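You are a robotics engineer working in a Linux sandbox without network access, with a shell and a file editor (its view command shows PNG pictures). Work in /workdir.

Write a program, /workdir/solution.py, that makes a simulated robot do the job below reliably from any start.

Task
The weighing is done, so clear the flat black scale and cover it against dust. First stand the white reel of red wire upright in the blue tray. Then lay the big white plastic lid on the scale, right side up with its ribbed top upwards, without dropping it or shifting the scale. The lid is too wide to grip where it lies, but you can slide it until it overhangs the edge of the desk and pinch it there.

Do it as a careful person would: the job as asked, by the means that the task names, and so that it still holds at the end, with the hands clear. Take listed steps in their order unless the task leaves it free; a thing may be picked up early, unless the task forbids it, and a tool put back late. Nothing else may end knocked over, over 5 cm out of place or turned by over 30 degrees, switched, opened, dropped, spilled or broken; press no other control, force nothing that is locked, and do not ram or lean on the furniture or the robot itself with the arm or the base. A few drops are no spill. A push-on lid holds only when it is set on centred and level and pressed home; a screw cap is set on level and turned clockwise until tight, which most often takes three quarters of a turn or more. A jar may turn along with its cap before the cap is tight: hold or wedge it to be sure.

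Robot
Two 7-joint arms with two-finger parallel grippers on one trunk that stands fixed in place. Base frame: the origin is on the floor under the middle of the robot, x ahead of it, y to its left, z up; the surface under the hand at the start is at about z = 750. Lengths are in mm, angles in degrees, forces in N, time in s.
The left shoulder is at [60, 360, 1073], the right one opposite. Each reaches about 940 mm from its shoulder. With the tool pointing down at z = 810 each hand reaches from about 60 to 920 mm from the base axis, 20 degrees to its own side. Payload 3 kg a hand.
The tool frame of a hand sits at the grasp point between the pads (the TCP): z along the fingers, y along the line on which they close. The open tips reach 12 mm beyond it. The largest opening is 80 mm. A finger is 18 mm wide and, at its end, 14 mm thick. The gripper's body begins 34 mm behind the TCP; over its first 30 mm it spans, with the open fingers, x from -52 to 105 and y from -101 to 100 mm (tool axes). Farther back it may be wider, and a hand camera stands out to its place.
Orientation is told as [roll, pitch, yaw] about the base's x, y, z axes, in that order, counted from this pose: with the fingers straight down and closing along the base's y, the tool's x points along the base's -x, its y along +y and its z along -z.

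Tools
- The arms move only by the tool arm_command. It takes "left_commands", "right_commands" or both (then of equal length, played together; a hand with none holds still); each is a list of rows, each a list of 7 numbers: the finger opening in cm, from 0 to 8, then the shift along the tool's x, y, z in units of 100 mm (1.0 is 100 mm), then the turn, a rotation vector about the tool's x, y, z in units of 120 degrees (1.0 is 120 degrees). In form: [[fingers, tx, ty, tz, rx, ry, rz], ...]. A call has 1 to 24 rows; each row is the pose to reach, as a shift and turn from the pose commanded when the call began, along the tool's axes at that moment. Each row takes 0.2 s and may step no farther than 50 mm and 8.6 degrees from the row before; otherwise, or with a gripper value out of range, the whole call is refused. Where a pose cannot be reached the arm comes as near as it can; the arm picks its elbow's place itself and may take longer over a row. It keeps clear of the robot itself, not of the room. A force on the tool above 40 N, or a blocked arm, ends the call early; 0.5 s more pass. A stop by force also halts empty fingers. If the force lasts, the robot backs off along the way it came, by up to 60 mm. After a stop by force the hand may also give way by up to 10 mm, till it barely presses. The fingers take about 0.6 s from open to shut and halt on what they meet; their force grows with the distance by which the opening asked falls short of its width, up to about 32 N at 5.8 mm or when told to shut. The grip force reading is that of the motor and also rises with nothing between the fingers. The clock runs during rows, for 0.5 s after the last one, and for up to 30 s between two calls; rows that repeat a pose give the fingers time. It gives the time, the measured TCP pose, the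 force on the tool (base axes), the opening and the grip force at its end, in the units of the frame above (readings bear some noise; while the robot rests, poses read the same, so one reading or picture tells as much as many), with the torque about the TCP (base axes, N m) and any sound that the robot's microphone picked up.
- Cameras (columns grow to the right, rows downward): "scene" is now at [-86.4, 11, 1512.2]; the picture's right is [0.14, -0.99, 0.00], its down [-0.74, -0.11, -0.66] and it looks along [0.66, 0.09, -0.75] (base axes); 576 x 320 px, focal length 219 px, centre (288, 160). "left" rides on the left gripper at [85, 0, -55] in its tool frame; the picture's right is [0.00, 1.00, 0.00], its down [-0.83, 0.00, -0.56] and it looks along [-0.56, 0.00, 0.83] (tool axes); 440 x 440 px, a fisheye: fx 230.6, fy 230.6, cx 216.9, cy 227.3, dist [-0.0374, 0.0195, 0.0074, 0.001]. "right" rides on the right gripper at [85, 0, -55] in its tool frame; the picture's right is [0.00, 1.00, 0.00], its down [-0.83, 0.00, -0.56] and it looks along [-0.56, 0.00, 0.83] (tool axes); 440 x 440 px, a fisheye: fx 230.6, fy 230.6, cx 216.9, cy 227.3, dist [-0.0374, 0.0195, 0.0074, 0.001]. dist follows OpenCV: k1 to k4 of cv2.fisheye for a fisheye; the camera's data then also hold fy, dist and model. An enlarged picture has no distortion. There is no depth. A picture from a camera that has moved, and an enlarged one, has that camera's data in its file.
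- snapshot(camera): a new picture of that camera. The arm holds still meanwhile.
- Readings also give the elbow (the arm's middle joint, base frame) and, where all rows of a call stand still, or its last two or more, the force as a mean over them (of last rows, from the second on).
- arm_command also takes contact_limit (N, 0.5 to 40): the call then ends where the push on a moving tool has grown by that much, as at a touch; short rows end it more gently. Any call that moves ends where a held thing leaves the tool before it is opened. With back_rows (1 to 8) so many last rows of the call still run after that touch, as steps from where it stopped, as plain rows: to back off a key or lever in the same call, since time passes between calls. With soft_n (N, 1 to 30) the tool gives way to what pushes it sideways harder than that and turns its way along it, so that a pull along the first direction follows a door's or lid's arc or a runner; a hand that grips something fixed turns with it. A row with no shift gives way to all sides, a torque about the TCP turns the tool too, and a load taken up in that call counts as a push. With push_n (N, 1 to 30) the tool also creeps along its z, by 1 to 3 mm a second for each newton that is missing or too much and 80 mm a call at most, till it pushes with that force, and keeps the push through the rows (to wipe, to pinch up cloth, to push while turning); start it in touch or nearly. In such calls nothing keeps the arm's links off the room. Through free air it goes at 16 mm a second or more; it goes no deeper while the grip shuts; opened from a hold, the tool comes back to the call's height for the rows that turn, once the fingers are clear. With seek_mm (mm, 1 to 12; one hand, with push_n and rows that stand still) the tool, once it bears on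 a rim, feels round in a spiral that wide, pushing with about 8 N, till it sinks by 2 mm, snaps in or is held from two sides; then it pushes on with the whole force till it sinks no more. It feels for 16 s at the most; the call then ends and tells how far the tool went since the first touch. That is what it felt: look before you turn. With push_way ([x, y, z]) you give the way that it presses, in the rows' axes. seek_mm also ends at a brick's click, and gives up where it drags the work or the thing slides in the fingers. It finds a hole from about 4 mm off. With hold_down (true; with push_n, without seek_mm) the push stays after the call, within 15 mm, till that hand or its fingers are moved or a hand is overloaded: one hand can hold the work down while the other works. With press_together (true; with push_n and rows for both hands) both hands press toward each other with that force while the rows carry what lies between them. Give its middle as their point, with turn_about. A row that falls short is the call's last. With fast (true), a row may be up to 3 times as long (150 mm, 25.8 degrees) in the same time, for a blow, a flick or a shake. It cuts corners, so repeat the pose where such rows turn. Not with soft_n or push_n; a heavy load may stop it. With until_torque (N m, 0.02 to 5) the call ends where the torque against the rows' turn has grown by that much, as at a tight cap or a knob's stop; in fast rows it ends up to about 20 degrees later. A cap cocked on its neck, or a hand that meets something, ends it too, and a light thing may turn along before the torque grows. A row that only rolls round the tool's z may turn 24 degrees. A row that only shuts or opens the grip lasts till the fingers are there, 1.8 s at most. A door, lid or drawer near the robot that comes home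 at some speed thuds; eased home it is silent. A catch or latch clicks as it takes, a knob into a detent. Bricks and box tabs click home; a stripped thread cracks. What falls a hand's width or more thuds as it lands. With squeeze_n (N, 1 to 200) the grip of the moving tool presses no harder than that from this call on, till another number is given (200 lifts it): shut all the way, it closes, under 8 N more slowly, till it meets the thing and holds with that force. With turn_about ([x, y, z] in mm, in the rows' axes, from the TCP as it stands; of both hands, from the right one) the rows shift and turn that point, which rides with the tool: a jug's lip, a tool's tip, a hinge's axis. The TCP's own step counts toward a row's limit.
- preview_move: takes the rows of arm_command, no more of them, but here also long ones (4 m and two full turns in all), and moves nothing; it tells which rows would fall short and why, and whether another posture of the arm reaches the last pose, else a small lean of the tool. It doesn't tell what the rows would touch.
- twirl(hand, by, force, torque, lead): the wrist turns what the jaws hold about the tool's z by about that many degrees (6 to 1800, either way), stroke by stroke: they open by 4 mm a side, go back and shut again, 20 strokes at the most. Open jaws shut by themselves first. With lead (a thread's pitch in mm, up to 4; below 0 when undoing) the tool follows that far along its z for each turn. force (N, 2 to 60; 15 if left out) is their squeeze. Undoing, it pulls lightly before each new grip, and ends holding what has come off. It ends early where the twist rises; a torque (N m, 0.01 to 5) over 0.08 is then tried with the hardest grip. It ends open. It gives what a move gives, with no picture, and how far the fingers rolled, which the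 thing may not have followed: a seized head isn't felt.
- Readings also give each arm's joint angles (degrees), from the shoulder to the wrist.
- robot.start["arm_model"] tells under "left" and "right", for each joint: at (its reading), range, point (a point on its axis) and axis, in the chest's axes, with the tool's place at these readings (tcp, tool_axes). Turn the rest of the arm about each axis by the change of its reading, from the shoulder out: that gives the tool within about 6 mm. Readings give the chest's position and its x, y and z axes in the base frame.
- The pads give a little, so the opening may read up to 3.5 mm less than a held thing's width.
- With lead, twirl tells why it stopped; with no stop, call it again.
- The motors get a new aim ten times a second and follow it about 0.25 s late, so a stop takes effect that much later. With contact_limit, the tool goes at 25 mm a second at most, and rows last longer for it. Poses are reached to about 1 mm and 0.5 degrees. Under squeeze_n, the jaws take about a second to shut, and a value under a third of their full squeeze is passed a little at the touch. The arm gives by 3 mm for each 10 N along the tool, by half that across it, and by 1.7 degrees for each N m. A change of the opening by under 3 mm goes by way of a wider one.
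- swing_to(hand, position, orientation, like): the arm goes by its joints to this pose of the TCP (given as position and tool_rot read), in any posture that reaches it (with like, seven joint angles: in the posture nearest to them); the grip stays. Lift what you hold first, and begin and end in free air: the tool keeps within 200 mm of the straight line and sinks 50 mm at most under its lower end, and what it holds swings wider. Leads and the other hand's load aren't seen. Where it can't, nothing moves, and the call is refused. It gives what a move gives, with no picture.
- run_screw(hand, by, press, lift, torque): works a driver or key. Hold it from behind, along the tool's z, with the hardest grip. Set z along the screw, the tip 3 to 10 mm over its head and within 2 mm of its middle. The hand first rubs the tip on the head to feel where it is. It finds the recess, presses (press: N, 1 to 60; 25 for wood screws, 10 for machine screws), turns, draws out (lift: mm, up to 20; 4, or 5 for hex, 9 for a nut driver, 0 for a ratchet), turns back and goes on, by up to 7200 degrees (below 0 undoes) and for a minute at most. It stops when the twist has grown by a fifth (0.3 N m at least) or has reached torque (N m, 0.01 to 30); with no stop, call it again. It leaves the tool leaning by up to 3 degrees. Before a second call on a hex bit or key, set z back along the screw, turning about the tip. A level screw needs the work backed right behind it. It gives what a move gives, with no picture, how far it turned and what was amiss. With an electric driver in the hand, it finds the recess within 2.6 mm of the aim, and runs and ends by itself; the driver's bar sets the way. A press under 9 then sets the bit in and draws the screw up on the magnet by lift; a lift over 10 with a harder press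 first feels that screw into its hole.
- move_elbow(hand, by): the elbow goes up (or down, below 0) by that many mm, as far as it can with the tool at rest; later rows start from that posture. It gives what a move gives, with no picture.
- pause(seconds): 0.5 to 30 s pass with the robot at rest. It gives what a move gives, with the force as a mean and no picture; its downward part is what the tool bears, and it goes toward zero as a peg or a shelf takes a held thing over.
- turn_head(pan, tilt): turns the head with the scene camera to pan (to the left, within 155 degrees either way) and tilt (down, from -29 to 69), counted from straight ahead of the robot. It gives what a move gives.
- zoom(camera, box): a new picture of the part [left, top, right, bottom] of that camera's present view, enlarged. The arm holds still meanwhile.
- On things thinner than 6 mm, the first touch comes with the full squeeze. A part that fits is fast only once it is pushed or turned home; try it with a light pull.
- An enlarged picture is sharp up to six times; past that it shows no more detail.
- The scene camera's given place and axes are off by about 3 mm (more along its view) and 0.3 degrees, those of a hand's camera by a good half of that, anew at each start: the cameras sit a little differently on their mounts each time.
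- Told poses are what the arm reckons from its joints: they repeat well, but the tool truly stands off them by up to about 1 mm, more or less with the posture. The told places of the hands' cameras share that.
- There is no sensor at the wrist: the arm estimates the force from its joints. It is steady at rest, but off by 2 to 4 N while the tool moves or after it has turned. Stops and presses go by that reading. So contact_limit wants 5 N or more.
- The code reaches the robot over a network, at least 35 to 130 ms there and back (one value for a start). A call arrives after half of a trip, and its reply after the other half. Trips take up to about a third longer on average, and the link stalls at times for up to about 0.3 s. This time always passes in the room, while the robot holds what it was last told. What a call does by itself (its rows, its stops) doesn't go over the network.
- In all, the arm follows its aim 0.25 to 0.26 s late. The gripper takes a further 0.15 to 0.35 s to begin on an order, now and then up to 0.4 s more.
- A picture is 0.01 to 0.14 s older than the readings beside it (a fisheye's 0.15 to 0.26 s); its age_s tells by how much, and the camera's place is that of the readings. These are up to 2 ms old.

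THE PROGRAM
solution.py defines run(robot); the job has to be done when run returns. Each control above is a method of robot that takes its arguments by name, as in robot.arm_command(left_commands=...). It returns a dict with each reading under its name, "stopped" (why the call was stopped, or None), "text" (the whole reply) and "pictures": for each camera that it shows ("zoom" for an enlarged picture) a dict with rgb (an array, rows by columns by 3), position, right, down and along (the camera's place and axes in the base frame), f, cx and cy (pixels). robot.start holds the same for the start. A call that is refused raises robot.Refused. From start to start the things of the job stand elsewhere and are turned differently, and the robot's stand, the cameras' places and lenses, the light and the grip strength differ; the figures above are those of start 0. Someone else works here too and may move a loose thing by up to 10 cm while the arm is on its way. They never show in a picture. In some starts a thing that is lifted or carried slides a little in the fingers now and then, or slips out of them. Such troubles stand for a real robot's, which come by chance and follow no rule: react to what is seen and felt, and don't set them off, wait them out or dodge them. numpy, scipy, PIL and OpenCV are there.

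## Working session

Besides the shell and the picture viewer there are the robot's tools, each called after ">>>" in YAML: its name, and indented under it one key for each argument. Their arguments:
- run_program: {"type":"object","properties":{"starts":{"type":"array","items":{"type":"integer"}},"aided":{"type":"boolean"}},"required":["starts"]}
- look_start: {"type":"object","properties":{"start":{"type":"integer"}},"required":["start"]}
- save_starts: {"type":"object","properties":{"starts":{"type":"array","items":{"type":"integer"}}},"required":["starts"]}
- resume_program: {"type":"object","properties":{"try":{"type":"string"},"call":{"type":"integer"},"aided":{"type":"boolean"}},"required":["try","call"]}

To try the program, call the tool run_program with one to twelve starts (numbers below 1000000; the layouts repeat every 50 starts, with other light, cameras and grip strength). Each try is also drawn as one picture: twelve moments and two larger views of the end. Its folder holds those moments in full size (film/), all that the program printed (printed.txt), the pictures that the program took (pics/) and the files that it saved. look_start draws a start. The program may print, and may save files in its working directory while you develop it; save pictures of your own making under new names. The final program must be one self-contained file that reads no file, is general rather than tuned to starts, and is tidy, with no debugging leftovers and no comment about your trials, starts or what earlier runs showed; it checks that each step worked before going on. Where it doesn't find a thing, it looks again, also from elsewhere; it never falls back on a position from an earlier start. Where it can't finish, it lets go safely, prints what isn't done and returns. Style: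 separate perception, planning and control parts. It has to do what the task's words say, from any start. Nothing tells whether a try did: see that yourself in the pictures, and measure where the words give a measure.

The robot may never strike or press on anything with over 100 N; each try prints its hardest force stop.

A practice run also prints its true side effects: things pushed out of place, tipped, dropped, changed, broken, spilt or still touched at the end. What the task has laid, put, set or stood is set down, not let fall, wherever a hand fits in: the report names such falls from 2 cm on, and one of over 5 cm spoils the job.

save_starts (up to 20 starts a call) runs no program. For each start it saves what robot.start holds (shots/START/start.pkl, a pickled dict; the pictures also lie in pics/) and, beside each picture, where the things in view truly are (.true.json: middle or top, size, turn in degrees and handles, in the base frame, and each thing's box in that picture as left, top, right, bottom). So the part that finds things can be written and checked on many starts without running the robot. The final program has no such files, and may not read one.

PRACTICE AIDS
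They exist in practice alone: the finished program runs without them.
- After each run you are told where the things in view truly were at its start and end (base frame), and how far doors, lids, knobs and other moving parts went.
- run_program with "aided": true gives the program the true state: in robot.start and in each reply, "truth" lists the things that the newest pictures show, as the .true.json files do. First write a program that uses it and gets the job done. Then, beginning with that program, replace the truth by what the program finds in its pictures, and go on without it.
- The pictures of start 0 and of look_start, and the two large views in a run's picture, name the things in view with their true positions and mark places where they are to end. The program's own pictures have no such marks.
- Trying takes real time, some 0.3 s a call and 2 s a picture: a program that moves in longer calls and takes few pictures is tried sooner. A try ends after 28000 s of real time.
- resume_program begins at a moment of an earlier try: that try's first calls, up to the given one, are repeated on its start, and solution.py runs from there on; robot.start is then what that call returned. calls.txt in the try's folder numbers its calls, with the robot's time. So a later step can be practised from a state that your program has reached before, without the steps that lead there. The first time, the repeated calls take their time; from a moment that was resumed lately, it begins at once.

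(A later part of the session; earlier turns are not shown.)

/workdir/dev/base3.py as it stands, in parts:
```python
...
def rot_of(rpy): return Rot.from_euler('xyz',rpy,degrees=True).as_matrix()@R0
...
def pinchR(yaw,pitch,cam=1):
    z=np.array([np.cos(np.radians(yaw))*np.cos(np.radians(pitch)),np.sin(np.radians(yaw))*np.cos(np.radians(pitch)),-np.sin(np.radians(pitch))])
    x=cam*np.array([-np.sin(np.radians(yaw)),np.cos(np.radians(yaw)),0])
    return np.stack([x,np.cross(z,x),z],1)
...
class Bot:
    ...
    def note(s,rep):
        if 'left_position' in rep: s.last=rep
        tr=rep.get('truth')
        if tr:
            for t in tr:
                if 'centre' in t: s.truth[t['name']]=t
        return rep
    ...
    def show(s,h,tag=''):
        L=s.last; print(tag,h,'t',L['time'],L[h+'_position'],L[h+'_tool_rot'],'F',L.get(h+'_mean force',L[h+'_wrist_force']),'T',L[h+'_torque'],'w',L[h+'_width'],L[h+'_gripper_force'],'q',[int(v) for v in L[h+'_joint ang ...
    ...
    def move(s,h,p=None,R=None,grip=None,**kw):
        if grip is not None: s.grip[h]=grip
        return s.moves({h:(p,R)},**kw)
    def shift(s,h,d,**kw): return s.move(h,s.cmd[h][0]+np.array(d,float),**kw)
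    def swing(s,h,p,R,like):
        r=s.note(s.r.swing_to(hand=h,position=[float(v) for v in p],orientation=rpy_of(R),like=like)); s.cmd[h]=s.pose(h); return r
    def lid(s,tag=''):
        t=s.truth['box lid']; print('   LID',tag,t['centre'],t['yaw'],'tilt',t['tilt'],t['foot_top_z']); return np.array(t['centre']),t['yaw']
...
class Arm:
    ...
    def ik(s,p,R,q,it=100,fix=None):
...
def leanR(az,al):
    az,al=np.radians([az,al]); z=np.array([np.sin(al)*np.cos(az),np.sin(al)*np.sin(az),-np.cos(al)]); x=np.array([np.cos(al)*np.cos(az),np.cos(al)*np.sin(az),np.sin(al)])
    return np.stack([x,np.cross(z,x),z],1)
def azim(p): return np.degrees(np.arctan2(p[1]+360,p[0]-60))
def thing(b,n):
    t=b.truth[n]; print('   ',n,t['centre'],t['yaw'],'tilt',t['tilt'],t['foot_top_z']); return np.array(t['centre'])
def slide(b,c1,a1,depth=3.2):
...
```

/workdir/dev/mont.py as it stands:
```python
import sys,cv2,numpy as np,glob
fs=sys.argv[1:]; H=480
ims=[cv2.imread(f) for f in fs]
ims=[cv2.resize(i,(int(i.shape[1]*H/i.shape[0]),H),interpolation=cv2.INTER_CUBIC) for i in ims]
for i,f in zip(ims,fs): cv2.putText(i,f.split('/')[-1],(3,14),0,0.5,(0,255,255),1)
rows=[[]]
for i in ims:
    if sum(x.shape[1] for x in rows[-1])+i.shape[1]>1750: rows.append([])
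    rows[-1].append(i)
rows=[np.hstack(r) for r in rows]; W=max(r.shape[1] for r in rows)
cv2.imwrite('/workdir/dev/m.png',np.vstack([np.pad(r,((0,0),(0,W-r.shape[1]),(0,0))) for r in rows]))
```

>>> run_program:
  starts: [19,9]
  aided: true

```text
start 19: the program ran to its end; ended at 64 s after 37 calls; force stops 0; side effects: none; picture: runs/013_start19/film.png
truly, at the start (base frame, mm): red wire reel middle [510.0, 252.0, 791.0], turned -90.0 degrees; blue board tray top [790.0, 0.0, 752.0], turned -90.0 degrees; box lid middle [552.0, -202.0, 762.0], turned -91.0 degrees; parts scale middle [510.0, 270.0, 759.0], turned -180.0 degrees; parts scale tare button middle [455.0, 356.0, 769.0], slid to -0.0 (shut 0.0, open 2.0); pliers middle [643.0, 518.0, 758.0], turned -84.0 degrees; blue board tray middle [790.0, 0.0, 761.0], turned -90.0 degrees; bench supply voltage knob middle [846.0, 296.0, 812.0], turned to 0.0 degrees (shut 0.0, open 270.0); bench supply current limit knob middle [846.0, 345.0, 812.0], turned to 135.0 degrees (shut 0.0, open 270.0); black supply lead middle [837.0, 222.0, 752.0]; red supply lead middle [844.0, 216.0, 752.0]
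truly, at the end (base frame, mm): red wire reel middle [555.0, 326.0, 791.0], turned -86.0 degrees; blue board tray top [790.0, 0.0, 752.0], turned -90.0 degrees; box lid middle [464.0, -56.0, 762.0], turned -90.0 degrees; parts scale middle [510.0, 270.0, 759.0], turned -180.0 degrees; parts scale tare button middle [455.0, 356.0, 769.0], slid to -0.0 (shut 0.0, open 2.0); blue board tray middle [790.0, 0.0, 761.0], turned -90.0 degrees; black supply lead middle [837.0, 222.0, 752.0]; red supply lead middle [844.0, 216.0, 752.0]; bench supply voltage knob middle [846.0, 296.0, 812.0], turned to 0.0 degrees (shut 0.0, open 270.0)
truly, parts that move: parts scale tare button slides from 0 (shut) to 2 (open) mm: -0 at the start, -0 to -0 on the way, -0 at the end; bench supply voltage knob turns from 0 (shut) to 270 (open) degrees: 0 at the start, 0 to 0 on the way, 0 at the end; bench supply current limit knob turns from 0 (shut) to 270 (open) degrees: 135 at the start, 135 to 135 on the way, 135 at the end; bench supply power button slides from 0 (shut) to 2 (open) mm: -0 at the start, -0 to -0 on the way, -0 at the end; kit tester function knob turns from 0 (shut) to 270 (open) degrees: 0 at the start, 0 to 0 on the way, 0 at the end
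-0.11, -0.03, 0.22] w 0.0 18.2 q [28, 45, 12, 97, -13, 38, 48] stop None
 right t 46.7 [569.8, -338.3, 782.1] [0.1, -0.1, -0.2] F [-3.35, -0.82, 4.71] T [-0.16, 0.02, 0.2] w 0.0 18.6 q [7, 26, -4, 133, 6, 20, -1] stop None
 left t 53.1 [483.0, 78.9, 781.9] [-0.1, -0.3, 0.0] F [-0.53, 0.45, 6.89] T [-0.13, -0.35, 0.25] w 0.0 18.6 q [20, 26, 11, 134, -14, 20, 44] stop None
 right t 53.1 [483.2, -190.7, 782.3] [0.1, -0.1, -0.1] F [-2.33, -3.36, 6.62] T [0.18, -0.4, 0.03] w 0.0 18.5 q [26, 20, -3, 144, 5, 14, 18] stop None
   LID  [464.0, -57.0, 762.0] -90.0 tilt 0 [750.0, 773.0]
   LID  [464.0, -57.0, 762.0] -90.0 tilt 0 [750.0, 773.0]
 left t 55.3 [484.1, 78.5, 920.2] [-0.1, 0.0, 0.0] F [0.1, 0.4, 1.7] T [-0.2, 0.0, 0.21] w 0.0 19.0 q [15, 7, 17, 135, -3, 38, 35] stop None
 right t 55.3 [483.8, -191.9, 920.5] [0.2, -0.1, -0.1] F [-3.9, 2.3, -2.4] T [-0.18, -0.22, 0.18] w 0.0 18.6 q [27, -1, -5, 145, 0, 35, 21] stop None
 left t 56.7 [484.2, 78.0, 789.8] [-0.1, 0.1, 0.0] F [-0.8, 0.6, 1.5] T [-0.1, -0.21, 0.31] w 0.0 18.5 q [19, 25, 12, 134, -13, 21, 43] stop None
 right t 56.7 [483.4, -191.9, 789.8] [0.2, 0.0, -0.1] F [-1.3, 1.8, -1.9] T [-0.02, -0.03, 0.13] w 0.0 18.8 q [25, 19, -3, 144, 4, 15, 18] stop None
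 left t 58.6 [484.4, 78.0, 781.9] [-0.1, 0.0, 0.0] F [-0.1, -0.1, -0.5] T [-0.08, -0.06, -0.02] w 0.0 18.5 q [20, 26, 11, 133, -14, 20, 43] stop stopped in row 6 (left hand): the force on the tool changed by as much as was asked; the commanded pose now lies on the row's line, as far along as the tool got
 right t 60.4 [483.6, -191.8, 782.3] [0.1, 0.0, -0.1] F [-1.9, 0.4, 1.4] T [-0.15, -0.17, 0.07] w 0.0 18.8 q [25, 20, -3, 144, 4, 14, 18] stop stopped in row 6 (right hand): the force on the tool changed by as much as was asked; the commanded pose now lies on the row's line, as far along as the tool got
 left t 61.6 [484.5, 78.0, 781.9] [-0.1, 0.0, 0.0] F [-2.33, 1.26, 6.3] T [-0.09, -0.13, -0.03] w 0.0 18.6 q [20, 26, 11, 133, -14, 20, 43] stop None
 right t 61.6 [483.6, -191.8, 782.3] [0.1, -0.1, -0.1] F [-3.78, -0.6, 9.2] T [-0.21, -0.05, 0.11] w 0.0 19.0 q [25, 20, -3, 144, 4, 14, 18] stop None
 left t 63.0 [482.9, 79.1, 782.0] [-0.2, -0.1, 0.0] F [1.03, -1.79, 5.97] T [-0.06, -0.1, -0.05] w 0.0 18.3 q [20, 26, 11, 134, -14, 20, 43] stop None
 right t 63.0 [482.7, -190.9, 782.3] [0.1, -0.1, -0.1] F [-0.64, -2.08, 9.45] T [-0.26, -0.2, 0.01] w 0.0 18.7 q [25, 20, -3, 144, 4, 14, 18] stop None
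   LID  [464.0, -56.0, 762.0] -90.0 tilt 0 [750.0, 773.0]

start 9: the program ran to its end; ended at 61 s after 36 calls; force stops 0; side effects: none; picture: runs/013_start9/film.png
truly, at the start (base frame, mm): red wire reel middle [610.0, 252.0, 791.0], turned -90.0 degrees; blue board tray top [890.0, 0.0, 752.0], turned -90.0 degrees; box lid middle [611.0, -119.0, 762.0], turned 95.0 degrees; parts scale middle [610.0, 270.0, 759.0], turned 180.0 degrees; parts scale tare button middle [555.0, 356.0, 769.0], slid to -0.0 (shut 0.0, open 2.0); blue board tray middle [890.0, 0.0, 761.0], turned -90.0 degrees
truly, at the end (base frame, mm): red wire reel middle [657.0, 313.0, 791.0], turned -90.0 degrees; blue board tray top [890.0, 0.0, 752.0], turned -90.0 degrees; box lid middle [564.0, -56.0, 762.0], turned 90.0 degrees; parts scale middle [610.0, 270.0, 759.0], turned 180.0 degrees; supply lead plug middle [820.0, 165.0, 753.0], turned -90.0 degrees; parts scale tare button middle [555.0, 356.0, 769.0], slid to -0.0 (shut 0.0, open 2.0); blue board tray middle [890.0, 0.0, 761.0], turned -90.0 degrees; black supply lead middle [937.0, 222.0, 752.0]; red supply lead middle [944.0, 216.0, 752.0]; bench supply voltage knob middle [946.0, 296.0, 812.0], turned to 0.0 degrees (shut 0.0, open 270.0)
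truly, parts that move: parts scale tare button slides from 0 (shut) to 2 (open) mm: -0 at the start, -0 to -0 on the way, -0 at the end; bench supply voltage knob turns from 0 (shut) to 270 (open) degrees: 0 at the start, 0 to 0 on the way, 0 at the end; bench supply current limit knob turns from 0 (shut) to 270 (open) degrees: 135 at the start, 135 to 135 on the way, 135 at the end; bench supply power button slides from 0 (shut) to 2 (open) mm: -0 at the start, -0 to -0 on the way, -0 at the end; kit tester function knob turns from 0 (shut) to 270 (open) degrees: 0 at the start, 0 to 0 on the way, 0 at the end
43, 5.87] T [0.08, -0.03, -0.12] w 0.0 20.9 q [21, 43, 10, 101, -12, 36, 39] stop None
 right t 46.4 [643.1, -251.2, 781.8] [0.0, 0.0, 0.0] F [-4.63, 0.57, 7.31] T [-0.08, -0.45, 0.22] w 0.0 18.8 q [10, 34, 0, 116, 0, 28, 11] stop None
 left t 49.6 [582.4, 79.5, 782.8] [-0.1, -0.3, 0.1] F [-0.15, 1.77, 7.4] T [-0.19, -0.06, -0.2] w 0.0 21.6 q [17, 35, 10, 116, -12, 29, 36] stop None
 right t 49.6 [583.0, -190.1, 781.9] [0.0, -0.1, 0.0] F [2.47, -1.22, 6.62] T [-0.07, -0.01, 0.13] w 0.0 19.1 q [16, 30, 0, 125, -1, 24, 19] stop None
   LID  [565.0, -58.0, 762.0] 91.0 tilt 0 [750.0, 773.0]
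   LID  [565.0, -58.0, 762.0] 91.0 tilt 0 [750.0, 773.0]
 left t 51.8 [582.8, 77.2, 919.8] [0.0, -0.2, 0.1] F [-0.3, -0.5, 1.3] T [-0.04, 0.03, -0.11] w 0.0 21.3 q [15, 19, 14, 117, -6, 44, 33] stop None
 right t 51.8 [587.4, -192.4, 919.9] [0.0, 0.1, 0.0] F [-1.5, -0.2, -1.4] T [0.02, -0.24, 0.14] w 0.0 18.6 q [16, 13, 1, 125, 0, 41, 18] stop None
 left t 53.2 [582.7, 76.4, 790.4] [0.0, -0.2, 0.1] F [0.1, 0.4, 0.6] T [-0.03, 0.1, -0.17] w 0.0 21.1 q [17, 34, 10, 116, -11, 30, 36] stop None
 right t 53.2 [587.2, -192.4, 790.3] [-0.1, 0.1, 0.0] F [-1.0, 0.4, -1.2] T [-0.05, -0.09, -0.1] w 0.0 19.0 q [16, 29, 1, 125, -1, 25, 18] stop None
 left t 55.0 [583.1, 76.6, 782.8] [0.0, -0.2, 0.1] F [-0.3, -0.6, 0.0] T [0.17, 0.0, 0.02] w 0.0 21.1 q [18, 35, 9, 116, -11, 29, 36] stop stopped in row 6 (left hand): the force on the tool changed by as much as was asked; the commanded pose now lies on the row's line, as far along as the tool got
 right t 57.0 [587.7, -192.7, 782.0] [-0.1, 0.1, 0.0] F [0.3, -0.5, -0.1] T [-0.02, 0.15, 0.08] w 0.0 18.8 q [16, 30, 1, 125, -1, 24, 18] stop stopped in row 7 (right hand): the force on the tool changed by as much as was asked; the commanded pose now lies on the row's line, as far along as the tool got
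 left t 58.2 [583.1, 76.6, 782.8] [-0.1, -0.2, 0.0] F [-1.95, -1.93, 5.83] T [0.29, 0.05, 0.06] w 0.0 21.9 q [18, 35, 9, 116, -11, 29, 36] stop None
 right t 58.2 [587.7, -192.7, 781.9] [0.0, -0.1, -0.1] F [1.84, -0.94, 4.31] T [0.01, 0.12, 0.05] w 0.0 19.3 q [16, 30, 1, 125, -1, 24, 18] stop None
 left t 59.6 [581.9, 78.7, 782.7] [-0.1, -0.2, 0.0] F [-1.66, -3.22, 7.25] T [0.34, -0.02, 0.02] w 0.0 21.4 q [17, 35, 9, 116, -11, 29, 36] stop None
 right t 59.6 [582.9, -190.8, 782.0] [-0.1, -0.1, 0.0] F [3.51, -1.91, 5.18] T [0.04, 0.08, 0.19] w 0.0 18.9 q [16, 30, 1, 125, -1, 24, 19] stop None
   LID  [564.0, -56.0, 762.0] 90.0 tilt 0 [750.0, 773.0]
```

```bash
cd /workdir; for R in $(ls -d runs/* | tail -2); do echo $R; head -26 $R/printed.txt | cut -c1-190 | sed 's/ T \[[^]]*\]//'; done; python3 dev/mont.py $(ls $R/pics/*.png | tail -8)
```

```text
runs/013_start19
    red wire reel [510.0, 252.0, 791.0] -90.0 tilt 0 [768.0, 814.0]
    parts scale [510.0, 270.0, 759.0] -180.0 tilt 0 [750.0, 768.0]
[ 5.36692103e+01  2.79241474e+01  0.00000000e+00  1.20069226e+02
 -8.93950144e-02 -2.98632432e+00 -1.79921726e+02]
 right t 9.8 [466.2, 192.0, 912.3] [0.1, 35.1, -126.3] F [-0.8, -1.4, -1.1] w 80.0 0.0 q [52, 28, 0, 120, -6, -3, -174] stop None
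    red wire reel [510.0, 252.0, 791.0] -90.0 tilt 0 [768.0, 814.0]
 right t 11.2 [489.1, 224.1, 854.8] [0.0, 35.0, -126.3] F [-0.6, 1.0, -2.0] w 80.0 0.1 q [52, 40, 0, 109, -7, -4, -173] stop None
 right t 13.1 [508.9, 251.7, 806.1] [-0.1, 34.9, -126.4] F [-1.2, 0.2, 2.0] w 80.0 0.2 q [53, 50, 0, 97, -3, -3, -176] stop None
 right t 15.2 [508.9, 251.6, 806.0] [-0.1, 35.0, -126.4] F [-1.64, 0.29, 2.11] w 0.0 20.6 q [53, 50, 0, 97, -3, -3, -176] stop None
    red wire reel [555.0, 326.0, 791.0] -86.0 tilt 0 [768.0, 814.0]
 right t 16.8 [509.7, 251.8, 836.0] [-0.1, 35.0, -126.4] F [-1.97, 1.13, 2.02] w 0.0 20.9 q [52, 46, 0, 99, -4, -1, -176] stop None
    red wire reel [555.0, 326.0, 791.0] -86.0 tilt 0 [768.0, 814.0]
 right t 20.9 [780.9, -10.2, 836.1] [-0.1, 35.0, -154.1] F [-1.0, 0.6, 1.2] w 0.0 20.6 q [25, 52, 0, 87, -1, 4, -179] stop None
    red wire reel [555.0, 326.0, 791.0] -86.0 tilt 0 [768.0, 814.0]
 right t 22.5 [781.6, -9.8, 798.1] [-0.1, 35.0, -154.2] F [-2.9, 1.3, 0.7] w 0.0 20.5 q [26, 57, 0, 84, 2, 2, -181] stop None
    red wire reel [555.0, 326.0, 791.0] -86.0 tilt 0 [768.0, 814.0]
 right t 24.9 [781.4, -9.4, 780.2] [-0.1, 35.0, -154.1] F [1.3, -0.4, 0.5] w 0.0 20.4 q [26, 60, 0, 82, 1, 1, -181] stop None
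    red wire reel [555.0, 326.0, 791.0] -86.0 tilt 0 [768.0, 814.0]
 right t 27.1 [781.4, -9.5, 780.3] [-0.1, 35.0, -154.1] F [1.3, -0.52, 0.0] w 79.9 0.0 q [26, 60, 0, 82, 1, 1, -181] stop None
    red wire reel [555.0, 326.0, 791.0] -86.0 tilt 0 [768.0, 814.0]
 right t 28.9 [724.7, -37.9, 869.3] [-0.1, 35.1, -154.2] F [0.1, -0.1, -1.5] w 79.9 0.1 q [25, 40, 0, 106, 0, -1, -179] stop None
    red wire reel [555.0, 326.0, 791.0] -86.0 tilt 0 [768.0, 814.0]
   LID  [552.0, -202.0, 762.0] -91.0 tilt 0 [750.0, 773.0]
 right t 35.3 [552.3, -342.1, 949.6] [0.2, 0.0, 0.0] F [2.7, -0.5, 0.1] w 79.9 0.0 q [9, 0, -7, 137, 0, 41, 1] stop None
   LID  [552.0, -202.0, 762.0] -91.0 tilt 0 [750.0, 773.0]
 left t 39.5 [574.1, -68.3, 919.3] [0.1, -0.1, 0.0] F [0.9, 1.5, -0.4] w 0.0 18.6 q [26, 31, 15, 98, -10, 51, 46] stop None
runs/013_start9
    red wire reel [610.0, 252.0, 791.0] -90.0 tilt 0 [768.0, 814.0]
    parts scale [610.0, 270.0, 759.0] 180.0 tilt 0 [750.0, 768.0]
[ 4.80486982e+01  3.61223995e+01  0.00000000e+00  1.05159115e+02
  6.00306055e-02  3.72334487e+00 -1.80062202e+02]
 right t 8.6 [560.1, 196.8, 911.9] [-0.1, 35.2, -131.7] F [-1.2, -2.2, 1.3] w 79.9 0.1 q [45, 36, 1, 105, -5, 3, -176] stop None
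    red wire reel [610.0, 252.0, 791.0] -90.0 tilt 0 [768.0, 814.0]
 right t 9.8 [586.5, 225.8, 856.1] [0.3, 34.8, -132.1] F [-1.1, -3.7, 2.1] w 79.9 0.1 q [46, 48, 0, 92, -6, 4, -174] stop None
 right t 11.8 [609.9, 250.9, 806.4] [0.3, 34.9, -132.1] F [0.2, -1.9, 0.4] w 79.9 0.1 q [46, 60, 1, 78, -7, 6, -174] stop None
 right t 14.1 [609.9, 250.9, 806.3] [0.3, 34.9, -132.1] F [-0.07, -1.59, 1.03] w 0.0 21.2 q [46, 60, 1, 78, -7, 6, -174] stop None
    red wire reel [657.0, 313.0, 791.0] -90.0 tilt 0 [768.0, 814.0]
 right t 15.7 [610.2, 251.4, 836.5] [0.3, 34.9, -132.1] F [0.05, -2.13, 0.42] w 0.0 20.9 q [46, 56, 1, 80, -5, 8, -175] stop None
    red wire reel [657.0, 313.0, 791.0] -90.0 tilt 0 [768.0, 814.0]
 right t 19.8 [880.9, -12.6, 837.1] [0.4, 34.6, -156.9] F [-0.7, -3.6, 2.1] w 0.0 21.6 q [22, 75, 1, 44, -2, 25, -178] stop None
    red wire reel [657.0, 313.0, 791.0] -90.0 tilt 0 [768.0, 814.0]
 right t 21.5 [880.3, -12.5, 798.9] [0.4, 34.7, -156.8] F [0.0, -4.0, 1.9] w 0.0 21.5 q [22, 83, 1, 35, -2, 27, -178] stop None
    red wire reel [657.0, 313.0, 791.0] -90.0 tilt 0 [768.0, 814.0]
 right t 23.9 [878.5, -13.3, 781.4] [0.4, 34.8, -156.8] F [-2.1, 1.0, -0.1] w 0.0 21.4 q [22, 89, 0, 26, -1, 29, -179] stop None
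    red wire reel [657.0, 313.0, 791.0] -90.0 tilt 0 [768.0, 814.0]
 right t 26.0 [878.6, -13.0, 781.6] [0.1, 34.9, -157.0] F [-0.13, 1.23, -0.95] w 79.9 0.2 q [22, 89, 1, 26, -1, 29, -179] stop None
    red wire reel [657.0, 313.0, 791.0] -90.0 tilt 0 [768.0, 814.0]
 right t 28.1 [822.9, -36.6, 871.1] [0.1, 34.9, -157.0] F [-0.1, 0.2, -0.1] w 79.9 0.1 q [22, 53, 0, 80, -1, 11, -179] stop None
    red wire reel [657.0, 313.0, 791.0] -90.0 tilt 0 [768.0, 814.0]
   LID  [611.0, -119.0, 762.0] 95.0 tilt 0 [750.0, 773.0]
 right t 34.8 [611.5, -259.2, 949.6] [-0.1, -0.2, 0.3] F [-1.6, 2.5, -2.1] w 79.9 0.0 q [9, 10, 0, 123, 0, 45, 10] stop None
   LID  [611.0, -119.0, 762.0] 95.0 tilt 0 [750.0, 773.0]
 left t 39.1 [619.7, 18.5, 920.7] [0.0, -0.2, 0.1] F [-1.7, -0.6, 1.4] w 0.0 21.8 q [19, 28, 13, 102, -8, 49, 37] stop None
```

View /workdir/dev/m.png

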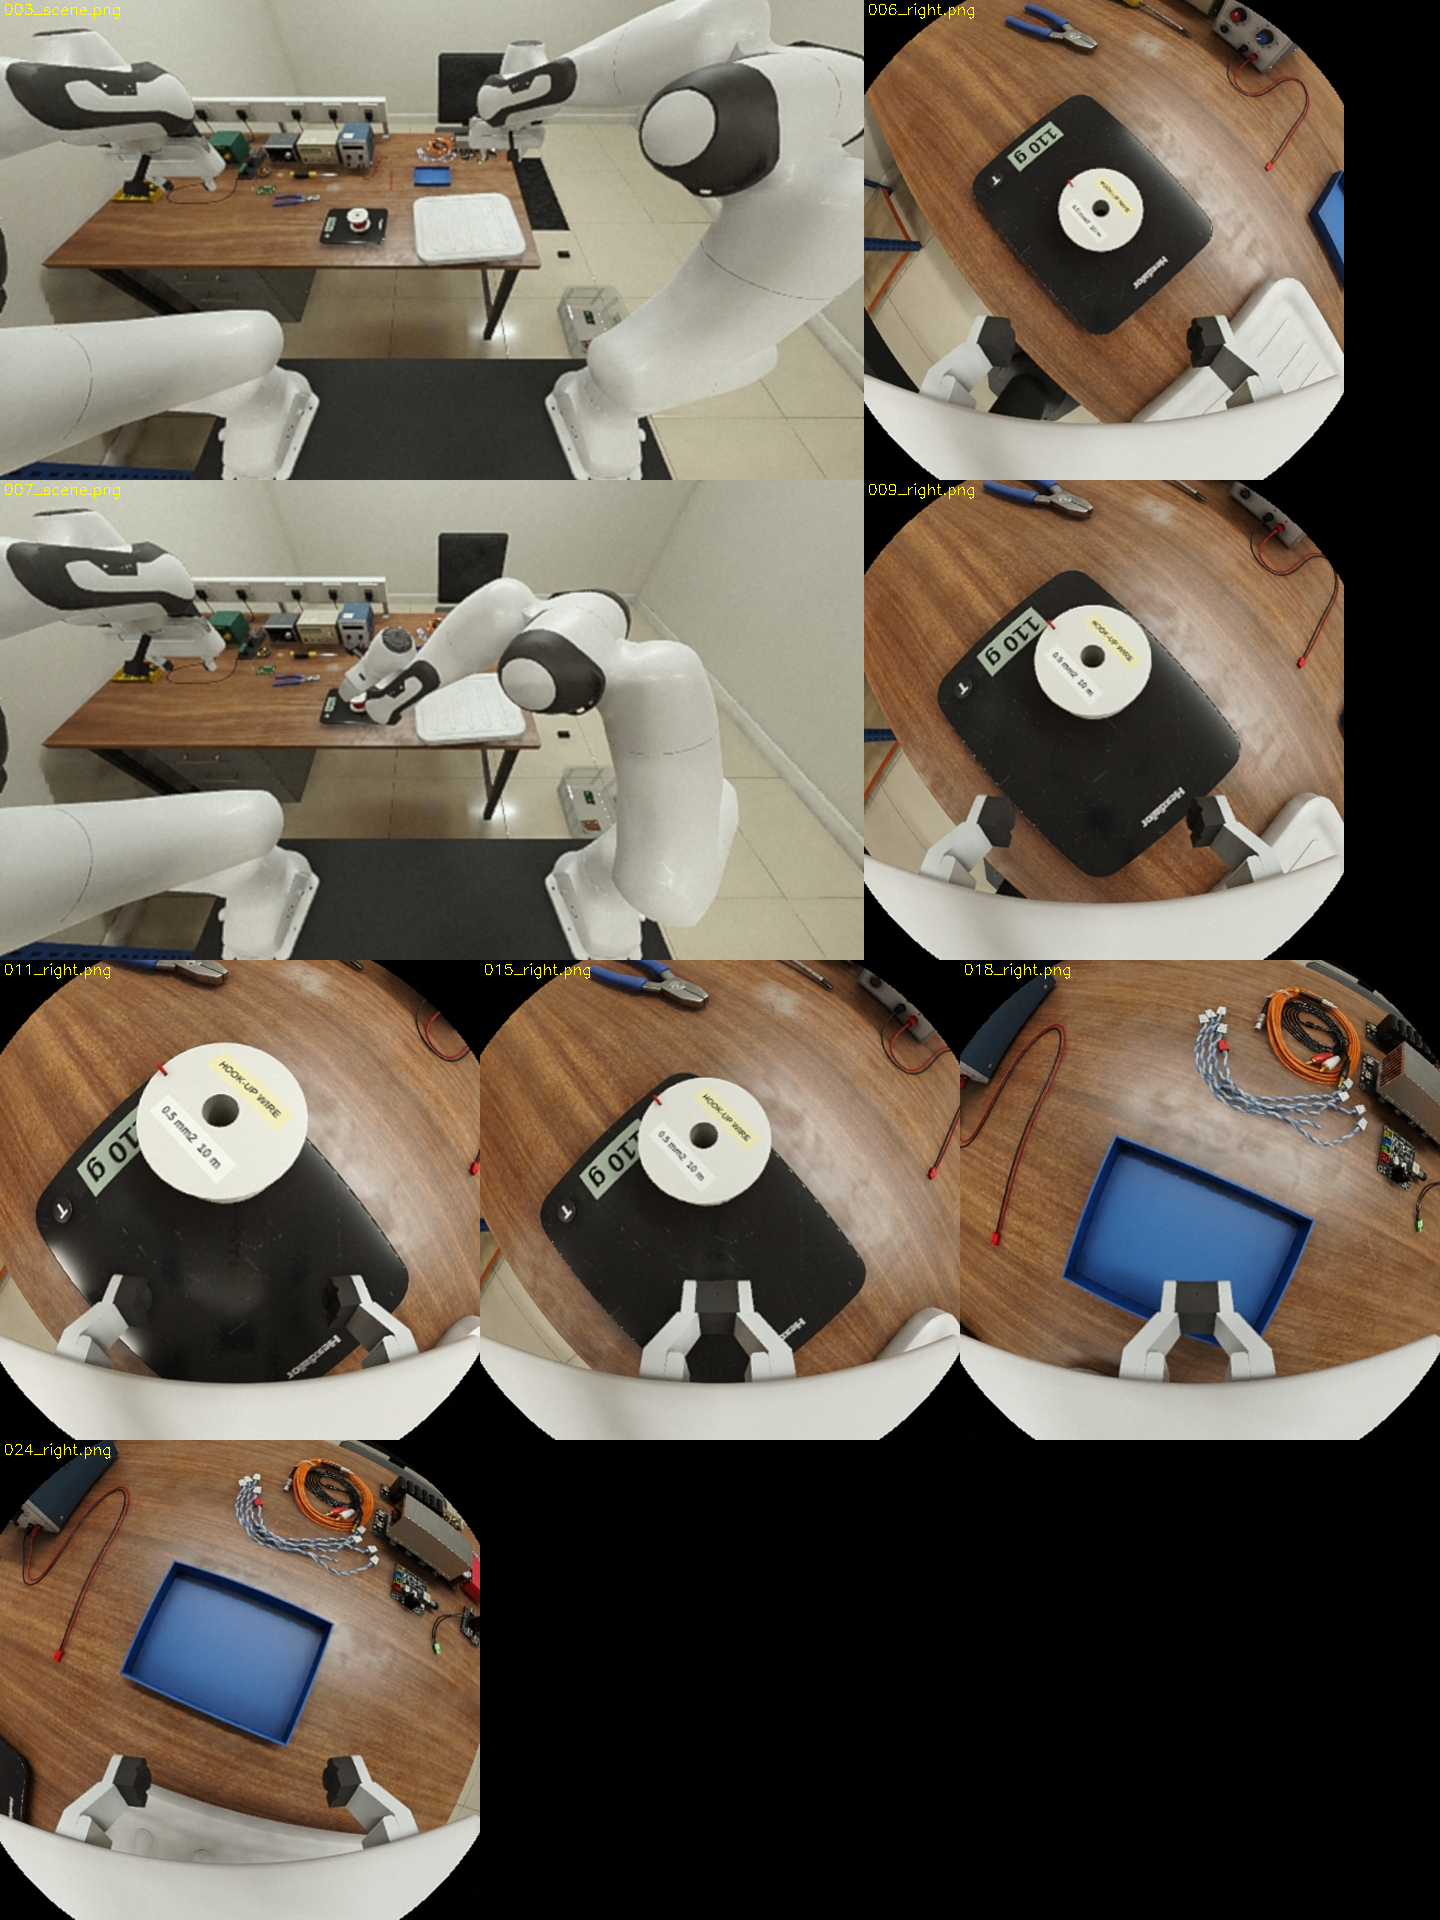

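```bash
cd /workdir; cat dev/base3.py > solution.py; cat >> solution.py <<'E'
def run(robot):
    b=Bot(robot); A=Arm(robot.start,'right')
    b.note(robot.turn_head(pan=0,tilt=50))
    b.move('left',[420,540,1100]); b.note(robot.snapshot(camera='scene'))
    r=thing(b,'red wire reel'); s=thing(b,'parts scale'); t=s+[280,-270,0]
    R=leanR(azim(r),35); p=r+[0,0,15]-R[:,2]*130
    q=A.ik(p,R,[azim(r),30,0,110,0,70,-180],fix=2)
    b.swing('right',p,R,[float(v) for v in q])
    b.note(robot.snapshot(camera='right'))
    for k in range(3):
        r=thing(b,'red wire reel'); R=leanR(azim(r),35)
        b.move('right',r+[0,0,15]-R[:,2]*60,R); b.note(robot.snapshot(camera='right'))
        if np.linalg.norm(thing(b,'red wire reel')-r)<3: break
    b.move('right',r+[0,0,13],R,step=12,hold=1); b.show('right'); b.note(robot.snapshot(camera='right'))
    b.move('right',grip=0,hold=3); b.show('right'); thing(b,'red wire reel')
    b.shift('right',[0,0,26],step=10,hold=2); b.show('right'); thing(b,'red wire reel')
    b.note(robot.snapshot(camera='right'))
    g=np.r_[t[:2]+[-8,-10],b.cmd['right'][0][2]]
    b.move('right',g,leanR(azim(g),35),step=25,hold=1); b.show('right'); thing(b,'red wire reel')
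    b.note(robot.snapshot(camera='right'))
    b.move('right',[*g[:2],798],step=10,hold=1); b.show('right'); thing(b,'red wire reel')
    b.move('right',[*g[:2],780],step=2,contact_limit=5); b.show('right'); thing(b,'red wire reel')
    b.move('right',grip=80,hold=3); b.show('right'); thing(b,'red wire reel')
    b.move('right',b.cmd['right'][0]-b.cmd['right'][1][:,2]*110,step=20); thing(b,'red wire reel')
    b.note(robot.snapshot(camera='right'))
    b.shift('right',[-80,-40,80])
    c,yaw=b.lid()
    p=np.array([c[0],c[1]-140,950]); D=rot_of([0,0,0])
    q=A.ik(p,D,[5,10,0,120,0,50,5],fix=2); b.swing('right',p,D,[float(v) for v in q])
    a=(yaw+45)%90-45; long_y=abs(((yaw-a)%180)-90)<1; hx,hy=(150,180) if long_y else (180,150)
    xe=s[0]-160
    sh=b.show; b.show=lambda *a:None
    slide(b,np.array([xe-36+hx,s[1]-110-hy-35]),0)
    b.show=sh
    c,yaw=b.lid()
    b.move('left',[c[0]+10,c[1],1060],grip=80); b.note(robot.snapshot(camera='left'))
    b.move('left',[s[0]+10,s[1]+100,1060]); b.note(robot.snapshot(camera='left'))
    b.swing('right',[340,40,900],pinchR(0,15),[76,15,0,143,-100,70,-112]); b.show('right')
    b.move('left',[c[0]+10,c[1],1060]); b.show('left')
    ex=c[0]-hx; xl=max(322,ex-20); P=pinchR(0,11)
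    b.move('right',[xl,c[1]+hy+40,880],P,grip=70); b.show('right')
    b.move('right',[xl,c[1]+hy+40,766],P,step=20); b.show('right')
    b.move('right',[xl,c[1],766],P,step=20); b.show('right'); b.lid()
    b.note(robot.snapshot(camera='left'))
    b.move('right',[ex+21,c[1],768],P,step=10,hold=1); b.show('right'); b.lid()
    b.move('right',grip=30,hold=2)
    b.move('right',grip=0,hold=5,squeeze_n=200); b.show('right'); b.lid()
    p0=b.cmd['right'][0]
    b.move('right',p0+[0,0,50],pinchR(0,4),step=8); b.show('right'); b.lid()
    b.move('right',p0+[0,0,70],pinchR(0,0),step=8,hold=1); b.show('right'); b.lid()
    b.move('left',[s[0]+10,s[1]-50,1080]); b.note(robot.snapshot(camera='left'))
    ty=min(s[1],240)
    b.move('right',[xe+5,ty,p0[2]+70],step=20,hold=1); b.show('right'); b.lid(); b.note(robot.snapshot(camera='left'))
    for x,z,pitch in ((5,818,4),(0,800,7),(-8,785,9),(-14,774,11),(-14,769,11)):
        b.move('right',[xe+x,ty,z],pinchR(0,pitch),step=4,turn=1,hold=1); b.show('right'); b.lid(); thing(b,'parts scale')
    b.move('right',grip=70,hold=4); b.show('right'); b.lid(); b.note(robot.snapshot(camera='left'))
    xl=max(322,xe-14-40)
    b.move('right',[xl,ty,766],step=10); b.show('right'); b.lid()
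    b.move('right',[xl,ty-hy-40,766],step=20); b.show('right'); b.lid()
    b.move('right',[340,40,900],pinchR(0,15),step=30); b.show('right'); b.lid()
    b.note(robot.snapshot(camera='left')); b.note(robot.snapshot(camera='scene'))
E
```

```text
(no output)
```

>>> run_program:
  starts: [19]
  aided: true

```text
start 19: the program ran to its end; ended at 98 s after 60 calls; force stops 1, the hardest at 40 N; side effects: white box lid is still touched; picture: runs/014_start19/film.png
truly, at the start (base frame, mm): red wire reel middle [510.0, 252.0, 791.0], turned -90.0 degrees; blue board tray top [790.0, 0.0, 752.0], turned -90.0 degrees; box lid middle [552.0, -202.0, 762.0], turned -91.0 degrees; parts scale middle [510.0, 270.0, 759.0], turned -180.0 degrees; parts scale tare button middle [455.0, 356.0, 769.0], slid to -0.0 (shut 0.0, open 2.0); pliers middle [643.0, 518.0, 758.0], turned -84.0 degrees; blue board tray middle [790.0, 0.0, 761.0], turned -90.0 degrees; bench supply voltage knob middle [846.0, 296.0, 812.0], turned to 0.0 degrees (shut 0.0, open 270.0); bench supply current limit knob middle [846.0, 345.0, 812.0], turned to 135.0 degrees (shut 0.0, open 270.0); black supply lead middle [837.0, 222.0, 752.0]; red supply lead middle [844.0, 216.0, 752.0]
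truly, at the end (base frame, mm): red wire reel middle [782.0, -9.0, 775.0], turned -118.0 degrees; blue board tray top [790.0, 0.0, 752.0], turned -90.0 degrees; box lid middle [445.0, 179.0, 816.0], turned -82.0 degrees; bench supply voltage knob middle [846.0, 296.0, 812.0], turned to 0.0 degrees (shut 0.0, open 270.0); bench supply current limit knob middle [846.0, 345.0, 812.0], turned to 135.0 degrees (shut 0.0, open 270.0)
truly, parts that move: parts scale tare button slides from 0 (shut) to 2 (open) mm: -0 at the start, -0 to -0 on the way, -0 at the end; bench supply voltage knob turns from 0 (shut) to 270 (open) degrees: 0 at the start, 0 to 0 on the way, 0 at the end; bench supply current limit knob turns from 0 (shut) to 270 (open) degrees: 135 at the start, 135 to 135 on the way, 135 at the end; bench supply power button slides from 0 (shut) to 2 (open) mm: -0 at the start, -0 to -0 on the way, -0 at the end; kit tester function knob turns from 0 (shut) to 270 (open) degrees: 0 at the start, 0 to 0 on the way, 0 at the end
26.0, 823.0] -90.0 tilt 3 [804.0, 841.0]
    parts scale [510.0, 270.0, 759.0] 180.0 tilt 0 [750.0, 768.0]
 right t 89.9 [354.1, 225.5, 836.5] [89.5, -0.1, -90.0] F [-2.7, 1.4, -1.2] T [-0.19, 0.16, -0.1] w 7.8 25.7 q [79, 49, 1, 101, -98, 85, -118] stop None right hand out of reach, approached as far as the arm can: row 1 (row 1: the arm would meet the robot's body; short by 3.0 mm and 1.0 degrees)
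   LID  [482.0, 226.0, 821.0] -90.0 tilt 3 [801.0, 841.0]
    parts scale [510.0, 270.0, 759.0] 180.0 tilt 0 [750.0, 768.0]
 right t 90.7 [354.2, 225.5, 836.3] [89.5, -0.1, -90.0] F [-2.6, 0.8, -1.2] T [-0.18, 0.15, -0.09] w 7.8 25.9 q [79, 49, 1, 101, -98, 85, -118] stop None right hand out of reach, approached as far as the arm can: row 1 (row 1: the arm would meet the robot's body; short by 4.0 mm and 1.0 degrees)
   LID  [482.0, 226.0, 821.0] -90.0 tilt 3 [801.0, 841.0]
    parts scale [510.0, 270.0, 759.0] 180.0 tilt 0 [750.0, 768.0]
 right t 91.5 [354.2, 225.5, 836.4] [89.5, -0.1, -90.0] F [-3.2, 1.0, -1.3] T [-0.18, 0.18, -0.12] w 7.8 25.9 q [79, 49, 1, 101, -98, 85, -118] stop None right hand out of reach, approached as far as the arm can: row 1 (row 1: the arm would meet the robot's body; short by 4.0 mm and 1.0 degrees)
   LID  [482.0, 226.0, 821.0] -90.0 tilt 3 [801.0, 841.0]
    parts scale [510.0, 270.0, 759.0] 180.0 tilt 0 [750.0, 768.0]
 right t 93.7 [354.2, 225.6, 836.6] [89.7, 0.0, -90.0] F [-4.11, 1.4, -0.47] T [-0.13, 0.02, -0.21] w 70.6 1.0 q [79, 50, 1, 101, -98, 86, -118] stop None
   LID  [481.0, 226.0, 781.0] -90.0 tilt 7 [750.0, 812.0]
 right t 94.7 [354.2, 225.6, 836.6] [89.7, 0.0, -90.0] F [-4.3, 1.7, -0.2] T [-0.17, 0.02, -0.21] w 70.6 0.5 q [79, 49, 1, 101, -98, 86, -118] stop None right hand out of reach, approached as far as the arm can: row 1 (row 1: the arm would meet the robot's body; short by 10.0 mm and 0.0 degrees)
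   LID  [481.0, 226.0, 781.0] -90.0 tilt 8 [750.0, 812.0]
 right t 96.8 [331.2, 79.1, 787.2] [89.8, 0.0, -89.9] F [-2.8, 1.9, 1.5] T [-0.19, -0.01, -0.25] w 70.3 0.1 q [80, 44, 0, 125, -98, 88, -99] stop None right hand out of reach, approached as far as the arm can: row 8 (row 8: the arm would meet the robot's body; short by 4.0 mm and 0.0 degrees)
   LID  [458.0, 191.0, 764.0] -83.0 tilt 1 [750.0, 778.0]
 right t 98.2 [339.9, 40.1, 899.1] [74.9, 0.1, -90.2] F [-2.0, 2.3, 0.5] T [-0.15, -0.02, -0.32] w 70.6 1.1 q [73, 14, 1, 143, -98, 70, -112] stop None
   LID  [445.0, 179.0, 816.0] -82.0 tilt 19 [748.0, 884.0]
```

```bash
cd /workdir; R=$(ls -d runs/* | tail -1); echo $R; head -52 $R/printed.txt | cut -c1-190 | sed 's/ T \[[^]]*\]//'; sed -i 's/H=480/H=400/' dev/mont.py; python3 dev/mont.py $(ls $R/pics/*.png | tail -12)
```

```text
runs/014_start19
    red wire reel [510.0, 252.0, 791.0] -90.0 tilt 0 [768.0, 814.0]
    parts scale [510.0, 270.0, 759.0] -180.0 tilt 0 [750.0, 768.0]
    red wire reel [510.0, 252.0, 791.0] -90.0 tilt 0 [768.0, 814.0]
    red wire reel [510.0, 252.0, 791.0] -90.0 tilt 0 [768.0, 814.0]
 right t 13.0 [510.0, 252.7, 804.4] [0.4, 35.4, -125.7] F [-1.7, 0.5, 1.8] w 80.0 0.0 q [52, 51, 0, 97, -7, -3, -173] stop None
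 right t 14.9 [510.0, 252.7, 804.4] [0.4, 35.4, -125.7] F [-1.86, 0.58, 1.97] w 64.0 25.7 q [52, 51, 0, 97, -7, -3, -173] stop None
    red wire reel [510.0, 252.0, 791.0] -90.0 tilt 0 [768.0, 814.0]
 right t 16.5 [509.9, 252.6, 830.1] [0.4, 35.4, -125.7] F [-0.73, 0.67, 1.31] w 64.0 25.6 q [53, 47, 0, 99, -3, -2, -177] stop None
    red wire reel [509.0, 252.0, 817.0] -90.0 tilt 0 [794.0, 840.0]
 right t 20.6 [782.2, -8.9, 831.1] [-0.1, 35.4, -153.8] F [-1.0, 0.3, 1.2] w 64.0 25.7 q [26, 53, 0, 86, 2, 4, -182] stop None
    red wire reel [782.0, -9.0, 818.0] -118.0 tilt 0 [794.0, 841.0]
 right t 22.2 [782.8, -8.7, 798.8] [-0.1, 35.4, -153.8] F [-1.3, 0.7, 1.5] w 64.0 25.7 q [25, 58, 0, 84, 1, 2, -181] stop None
    red wire reel [782.0, -9.0, 785.0] -118.0 tilt 0 [762.0, 809.0]
 right t 24.5 [783.5, -8.4, 789.3] [0.0, 35.4, -153.7] F [0.9, 0.2, -0.2] w 64.0 25.8 q [25, 59, 0, 83, 0, 1, -181] stop stopped in row 8 (right hand): the force on the 
    red wire reel [783.0, -8.0, 776.0] -118.0 tilt 0 [752.0, 799.0]
 right t 26.3 [783.0, -8.6, 789.3] [0.0, 35.4, -153.7] F [0.49, 0.57, -1.15] w 80.0 0.1 q [25, 59, 0, 83, 0, 1, -181] stop None
    red wire reel [782.0, -9.0, 775.0] -118.0 tilt 0 [752.0, 798.0]
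    red wire reel [782.0, -9.0, 775.0] -118.0 tilt 0 [752.0, 798.0]
   LID  [552.0, -202.0, 762.0] -91.0 tilt 0 [750.0, 773.0]
   LID  [552.0, -202.0, 762.0] -91.0 tilt 0 [750.0, 773.0]
   LID  [466.0, -57.0, 762.0] -90.0 tilt 0 [750.0, 773.0]
   LID  [466.0, -57.0, 762.0] -90.0 tilt 0 [750.0, 773.0]
 right t 63.9 [340.2, 40.6, 900.3] [75.1, 0.0, -89.9] F [-1.6, 0.6, 0.1] w 0.0 20.6 q [71, 14, 3, 143, -99, 71, -112] stop None
 left t 66.7 [476.8, -56.9, 1059.7] [1.0, 0.7, 1.2] F [-0.3, 0.1, 1.3] w 79.6 0.1 q [22, 9, 24, 109, -4, 63, 49] stop None
 right t 68.1 [321.2, 162.6, 879.8] [79.0, -0.1, -90.4] F [-0.9, 0.9, 1.8] w 70.1 0.1 q [77, 32, 4, 120, -93, 78, -118] stop None
 right t 69.9 [322.0, 162.8, 766.5] [79.1, 0.0, -90.2] F [-3.1, -0.8, 1.7] w 70.1 0.0 q [78, 48, 3, 111, -95, 79, -110] stop None
 right t 72.7 [321.0, -57.4, 766.2] [79.0, 0.0, -90.0] F [-4.4, 2.0, 2.2] w 70.1 0.1 q [76, 36, 0, 146, -104, 79, -87] stop None
   LID  [466.0, -57.0, 762.0] -90.0 tilt 0 [750.0, 773.0]
 right t 74.0 [336.1, -57.3, 767.9] [79.0, -0.1, -90.2] F [-4.4, 0.1, 2.2] w 70.1 0.0 q [76, 35, -2, 146, -105, 78, -87] stop None
   LID  [466.0, -57.0, 762.0] -90.0 tilt 0 [750.0, 773.0]
 right t 77.7 [336.3, -57.3, 768.1] [79.7, -0.2, -90.2] F [-2.89, 0.16, 0.81] w 14.3 26.4 q [76, 36, -2, 146, -105, 79, -87] stop None
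   LID  [466.0, -57.0, 763.0] -90.0 tilt 0 [750.0, 775.0]
 right t 79.9 [336.1, -57.9, 817.9] [85.7, 0.0, -90.2] F [-3.0, 0.6, 0.6] w 7.8 26.1 q [78, 30, -2, 149, -103, 84, -89] stop None
   LID  [463.0, -57.0, 794.0] -90.0 tilt 7 [764.0, 825.0]
 right t 81.3 [336.2, -57.3, 837.9] [90.0, -0.1, -90.0] F [-2.1, -0.1, -1.1] w 7.7 26.5 q [79, 29, -2, 150, -102, 88, -90] stop None
   LID  [465.0, -56.0, 824.0] -90.0 tilt 2 [805.0, 843.0]
 right t 87.2 [354.3, 224.5, 838.1] [90.0, -0.1, -90.0] F [-3.2, 0.8, 0.2] w 7.8 25.8 q [80, 49, 1, 101, -98, 86, -118] stop None right hand out of reach, approached as
   LID  [482.0, 225.0, 824.0] -90.0 tilt 3 [805.0, 842.0]
 right t 88.3 [354.2, 225.5, 836.6] [90.0, -0.1, -90.0] F [-3.7, -0.1, 0.2] w 7.8 25.8 q [80, 50, 1, 101, -98, 86, -118] stop None right hand out of reach, approached 
   LID  [482.0, 226.0, 822.0] -90.0 tilt 3 [804.0, 841.0]
    parts scale [510.0, 270.0, 759.0] 180.0 tilt 0 [750.0, 768.0]
 right t 89.1 [354.2, 225.5, 836.8] [90.0, -0.1, -90.0] F [-3.5, -0.1, -0.1] w 7.8 26.4 q [80, 50, 1, 101, -98, 86, -118] stop None right hand out of reach, approached
   LID  [483.0, 226.0, 823.0] -90.0 tilt 3 [804.0, 841.0]
    parts scale [510.0, 270.0, 759.0] 180.0 tilt 0 [750.0, 768.0]
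 right t 89.9 [354.1, 225.5, 836.5] [89.5, -0.1, -90.0] F [-2.7, 1.4, -1.2] w 7.8 25.7 q [79, 49, 1, 101, -98, 85, -118] stop None right hand out of reach, approached a
   LID  [482.0, 226.0, 821.0] -90.0 tilt 3 [801.0, 841.0]
    parts scale [510.0, 270.0, 759.0] 180.0 tilt 0 [750.0, 768.0]
 right t 90.7 [354.2, 225.5, 836.3] [89.5, -0.1, -90.0] F [-2.6, 0.8, -1.2] w 7.8 25.9 q [79, 49, 1, 101, -98, 85, -118] stop None right hand out of reach, approached 
   LID  [482.0, 226.0, 821.0] -90.0 tilt 3 [801.0, 841.0]
    parts scale [510.0, 270.0, 759.0] 180.0 tilt 0 [750.0, 768.0]
 right t 91.5 [354.2, 225.5, 836.4] [89.5, -0.1, -90.0] F [-3.2, 1.0, -1.3] w 7.8 25.9 q [79, 49, 1, 101, -98, 85, -118] stop None right hand out of reach, approached 
   LID  [482.0, 226.0, 821.0] -90.0 tilt 3 [801.0, 841.0]
```

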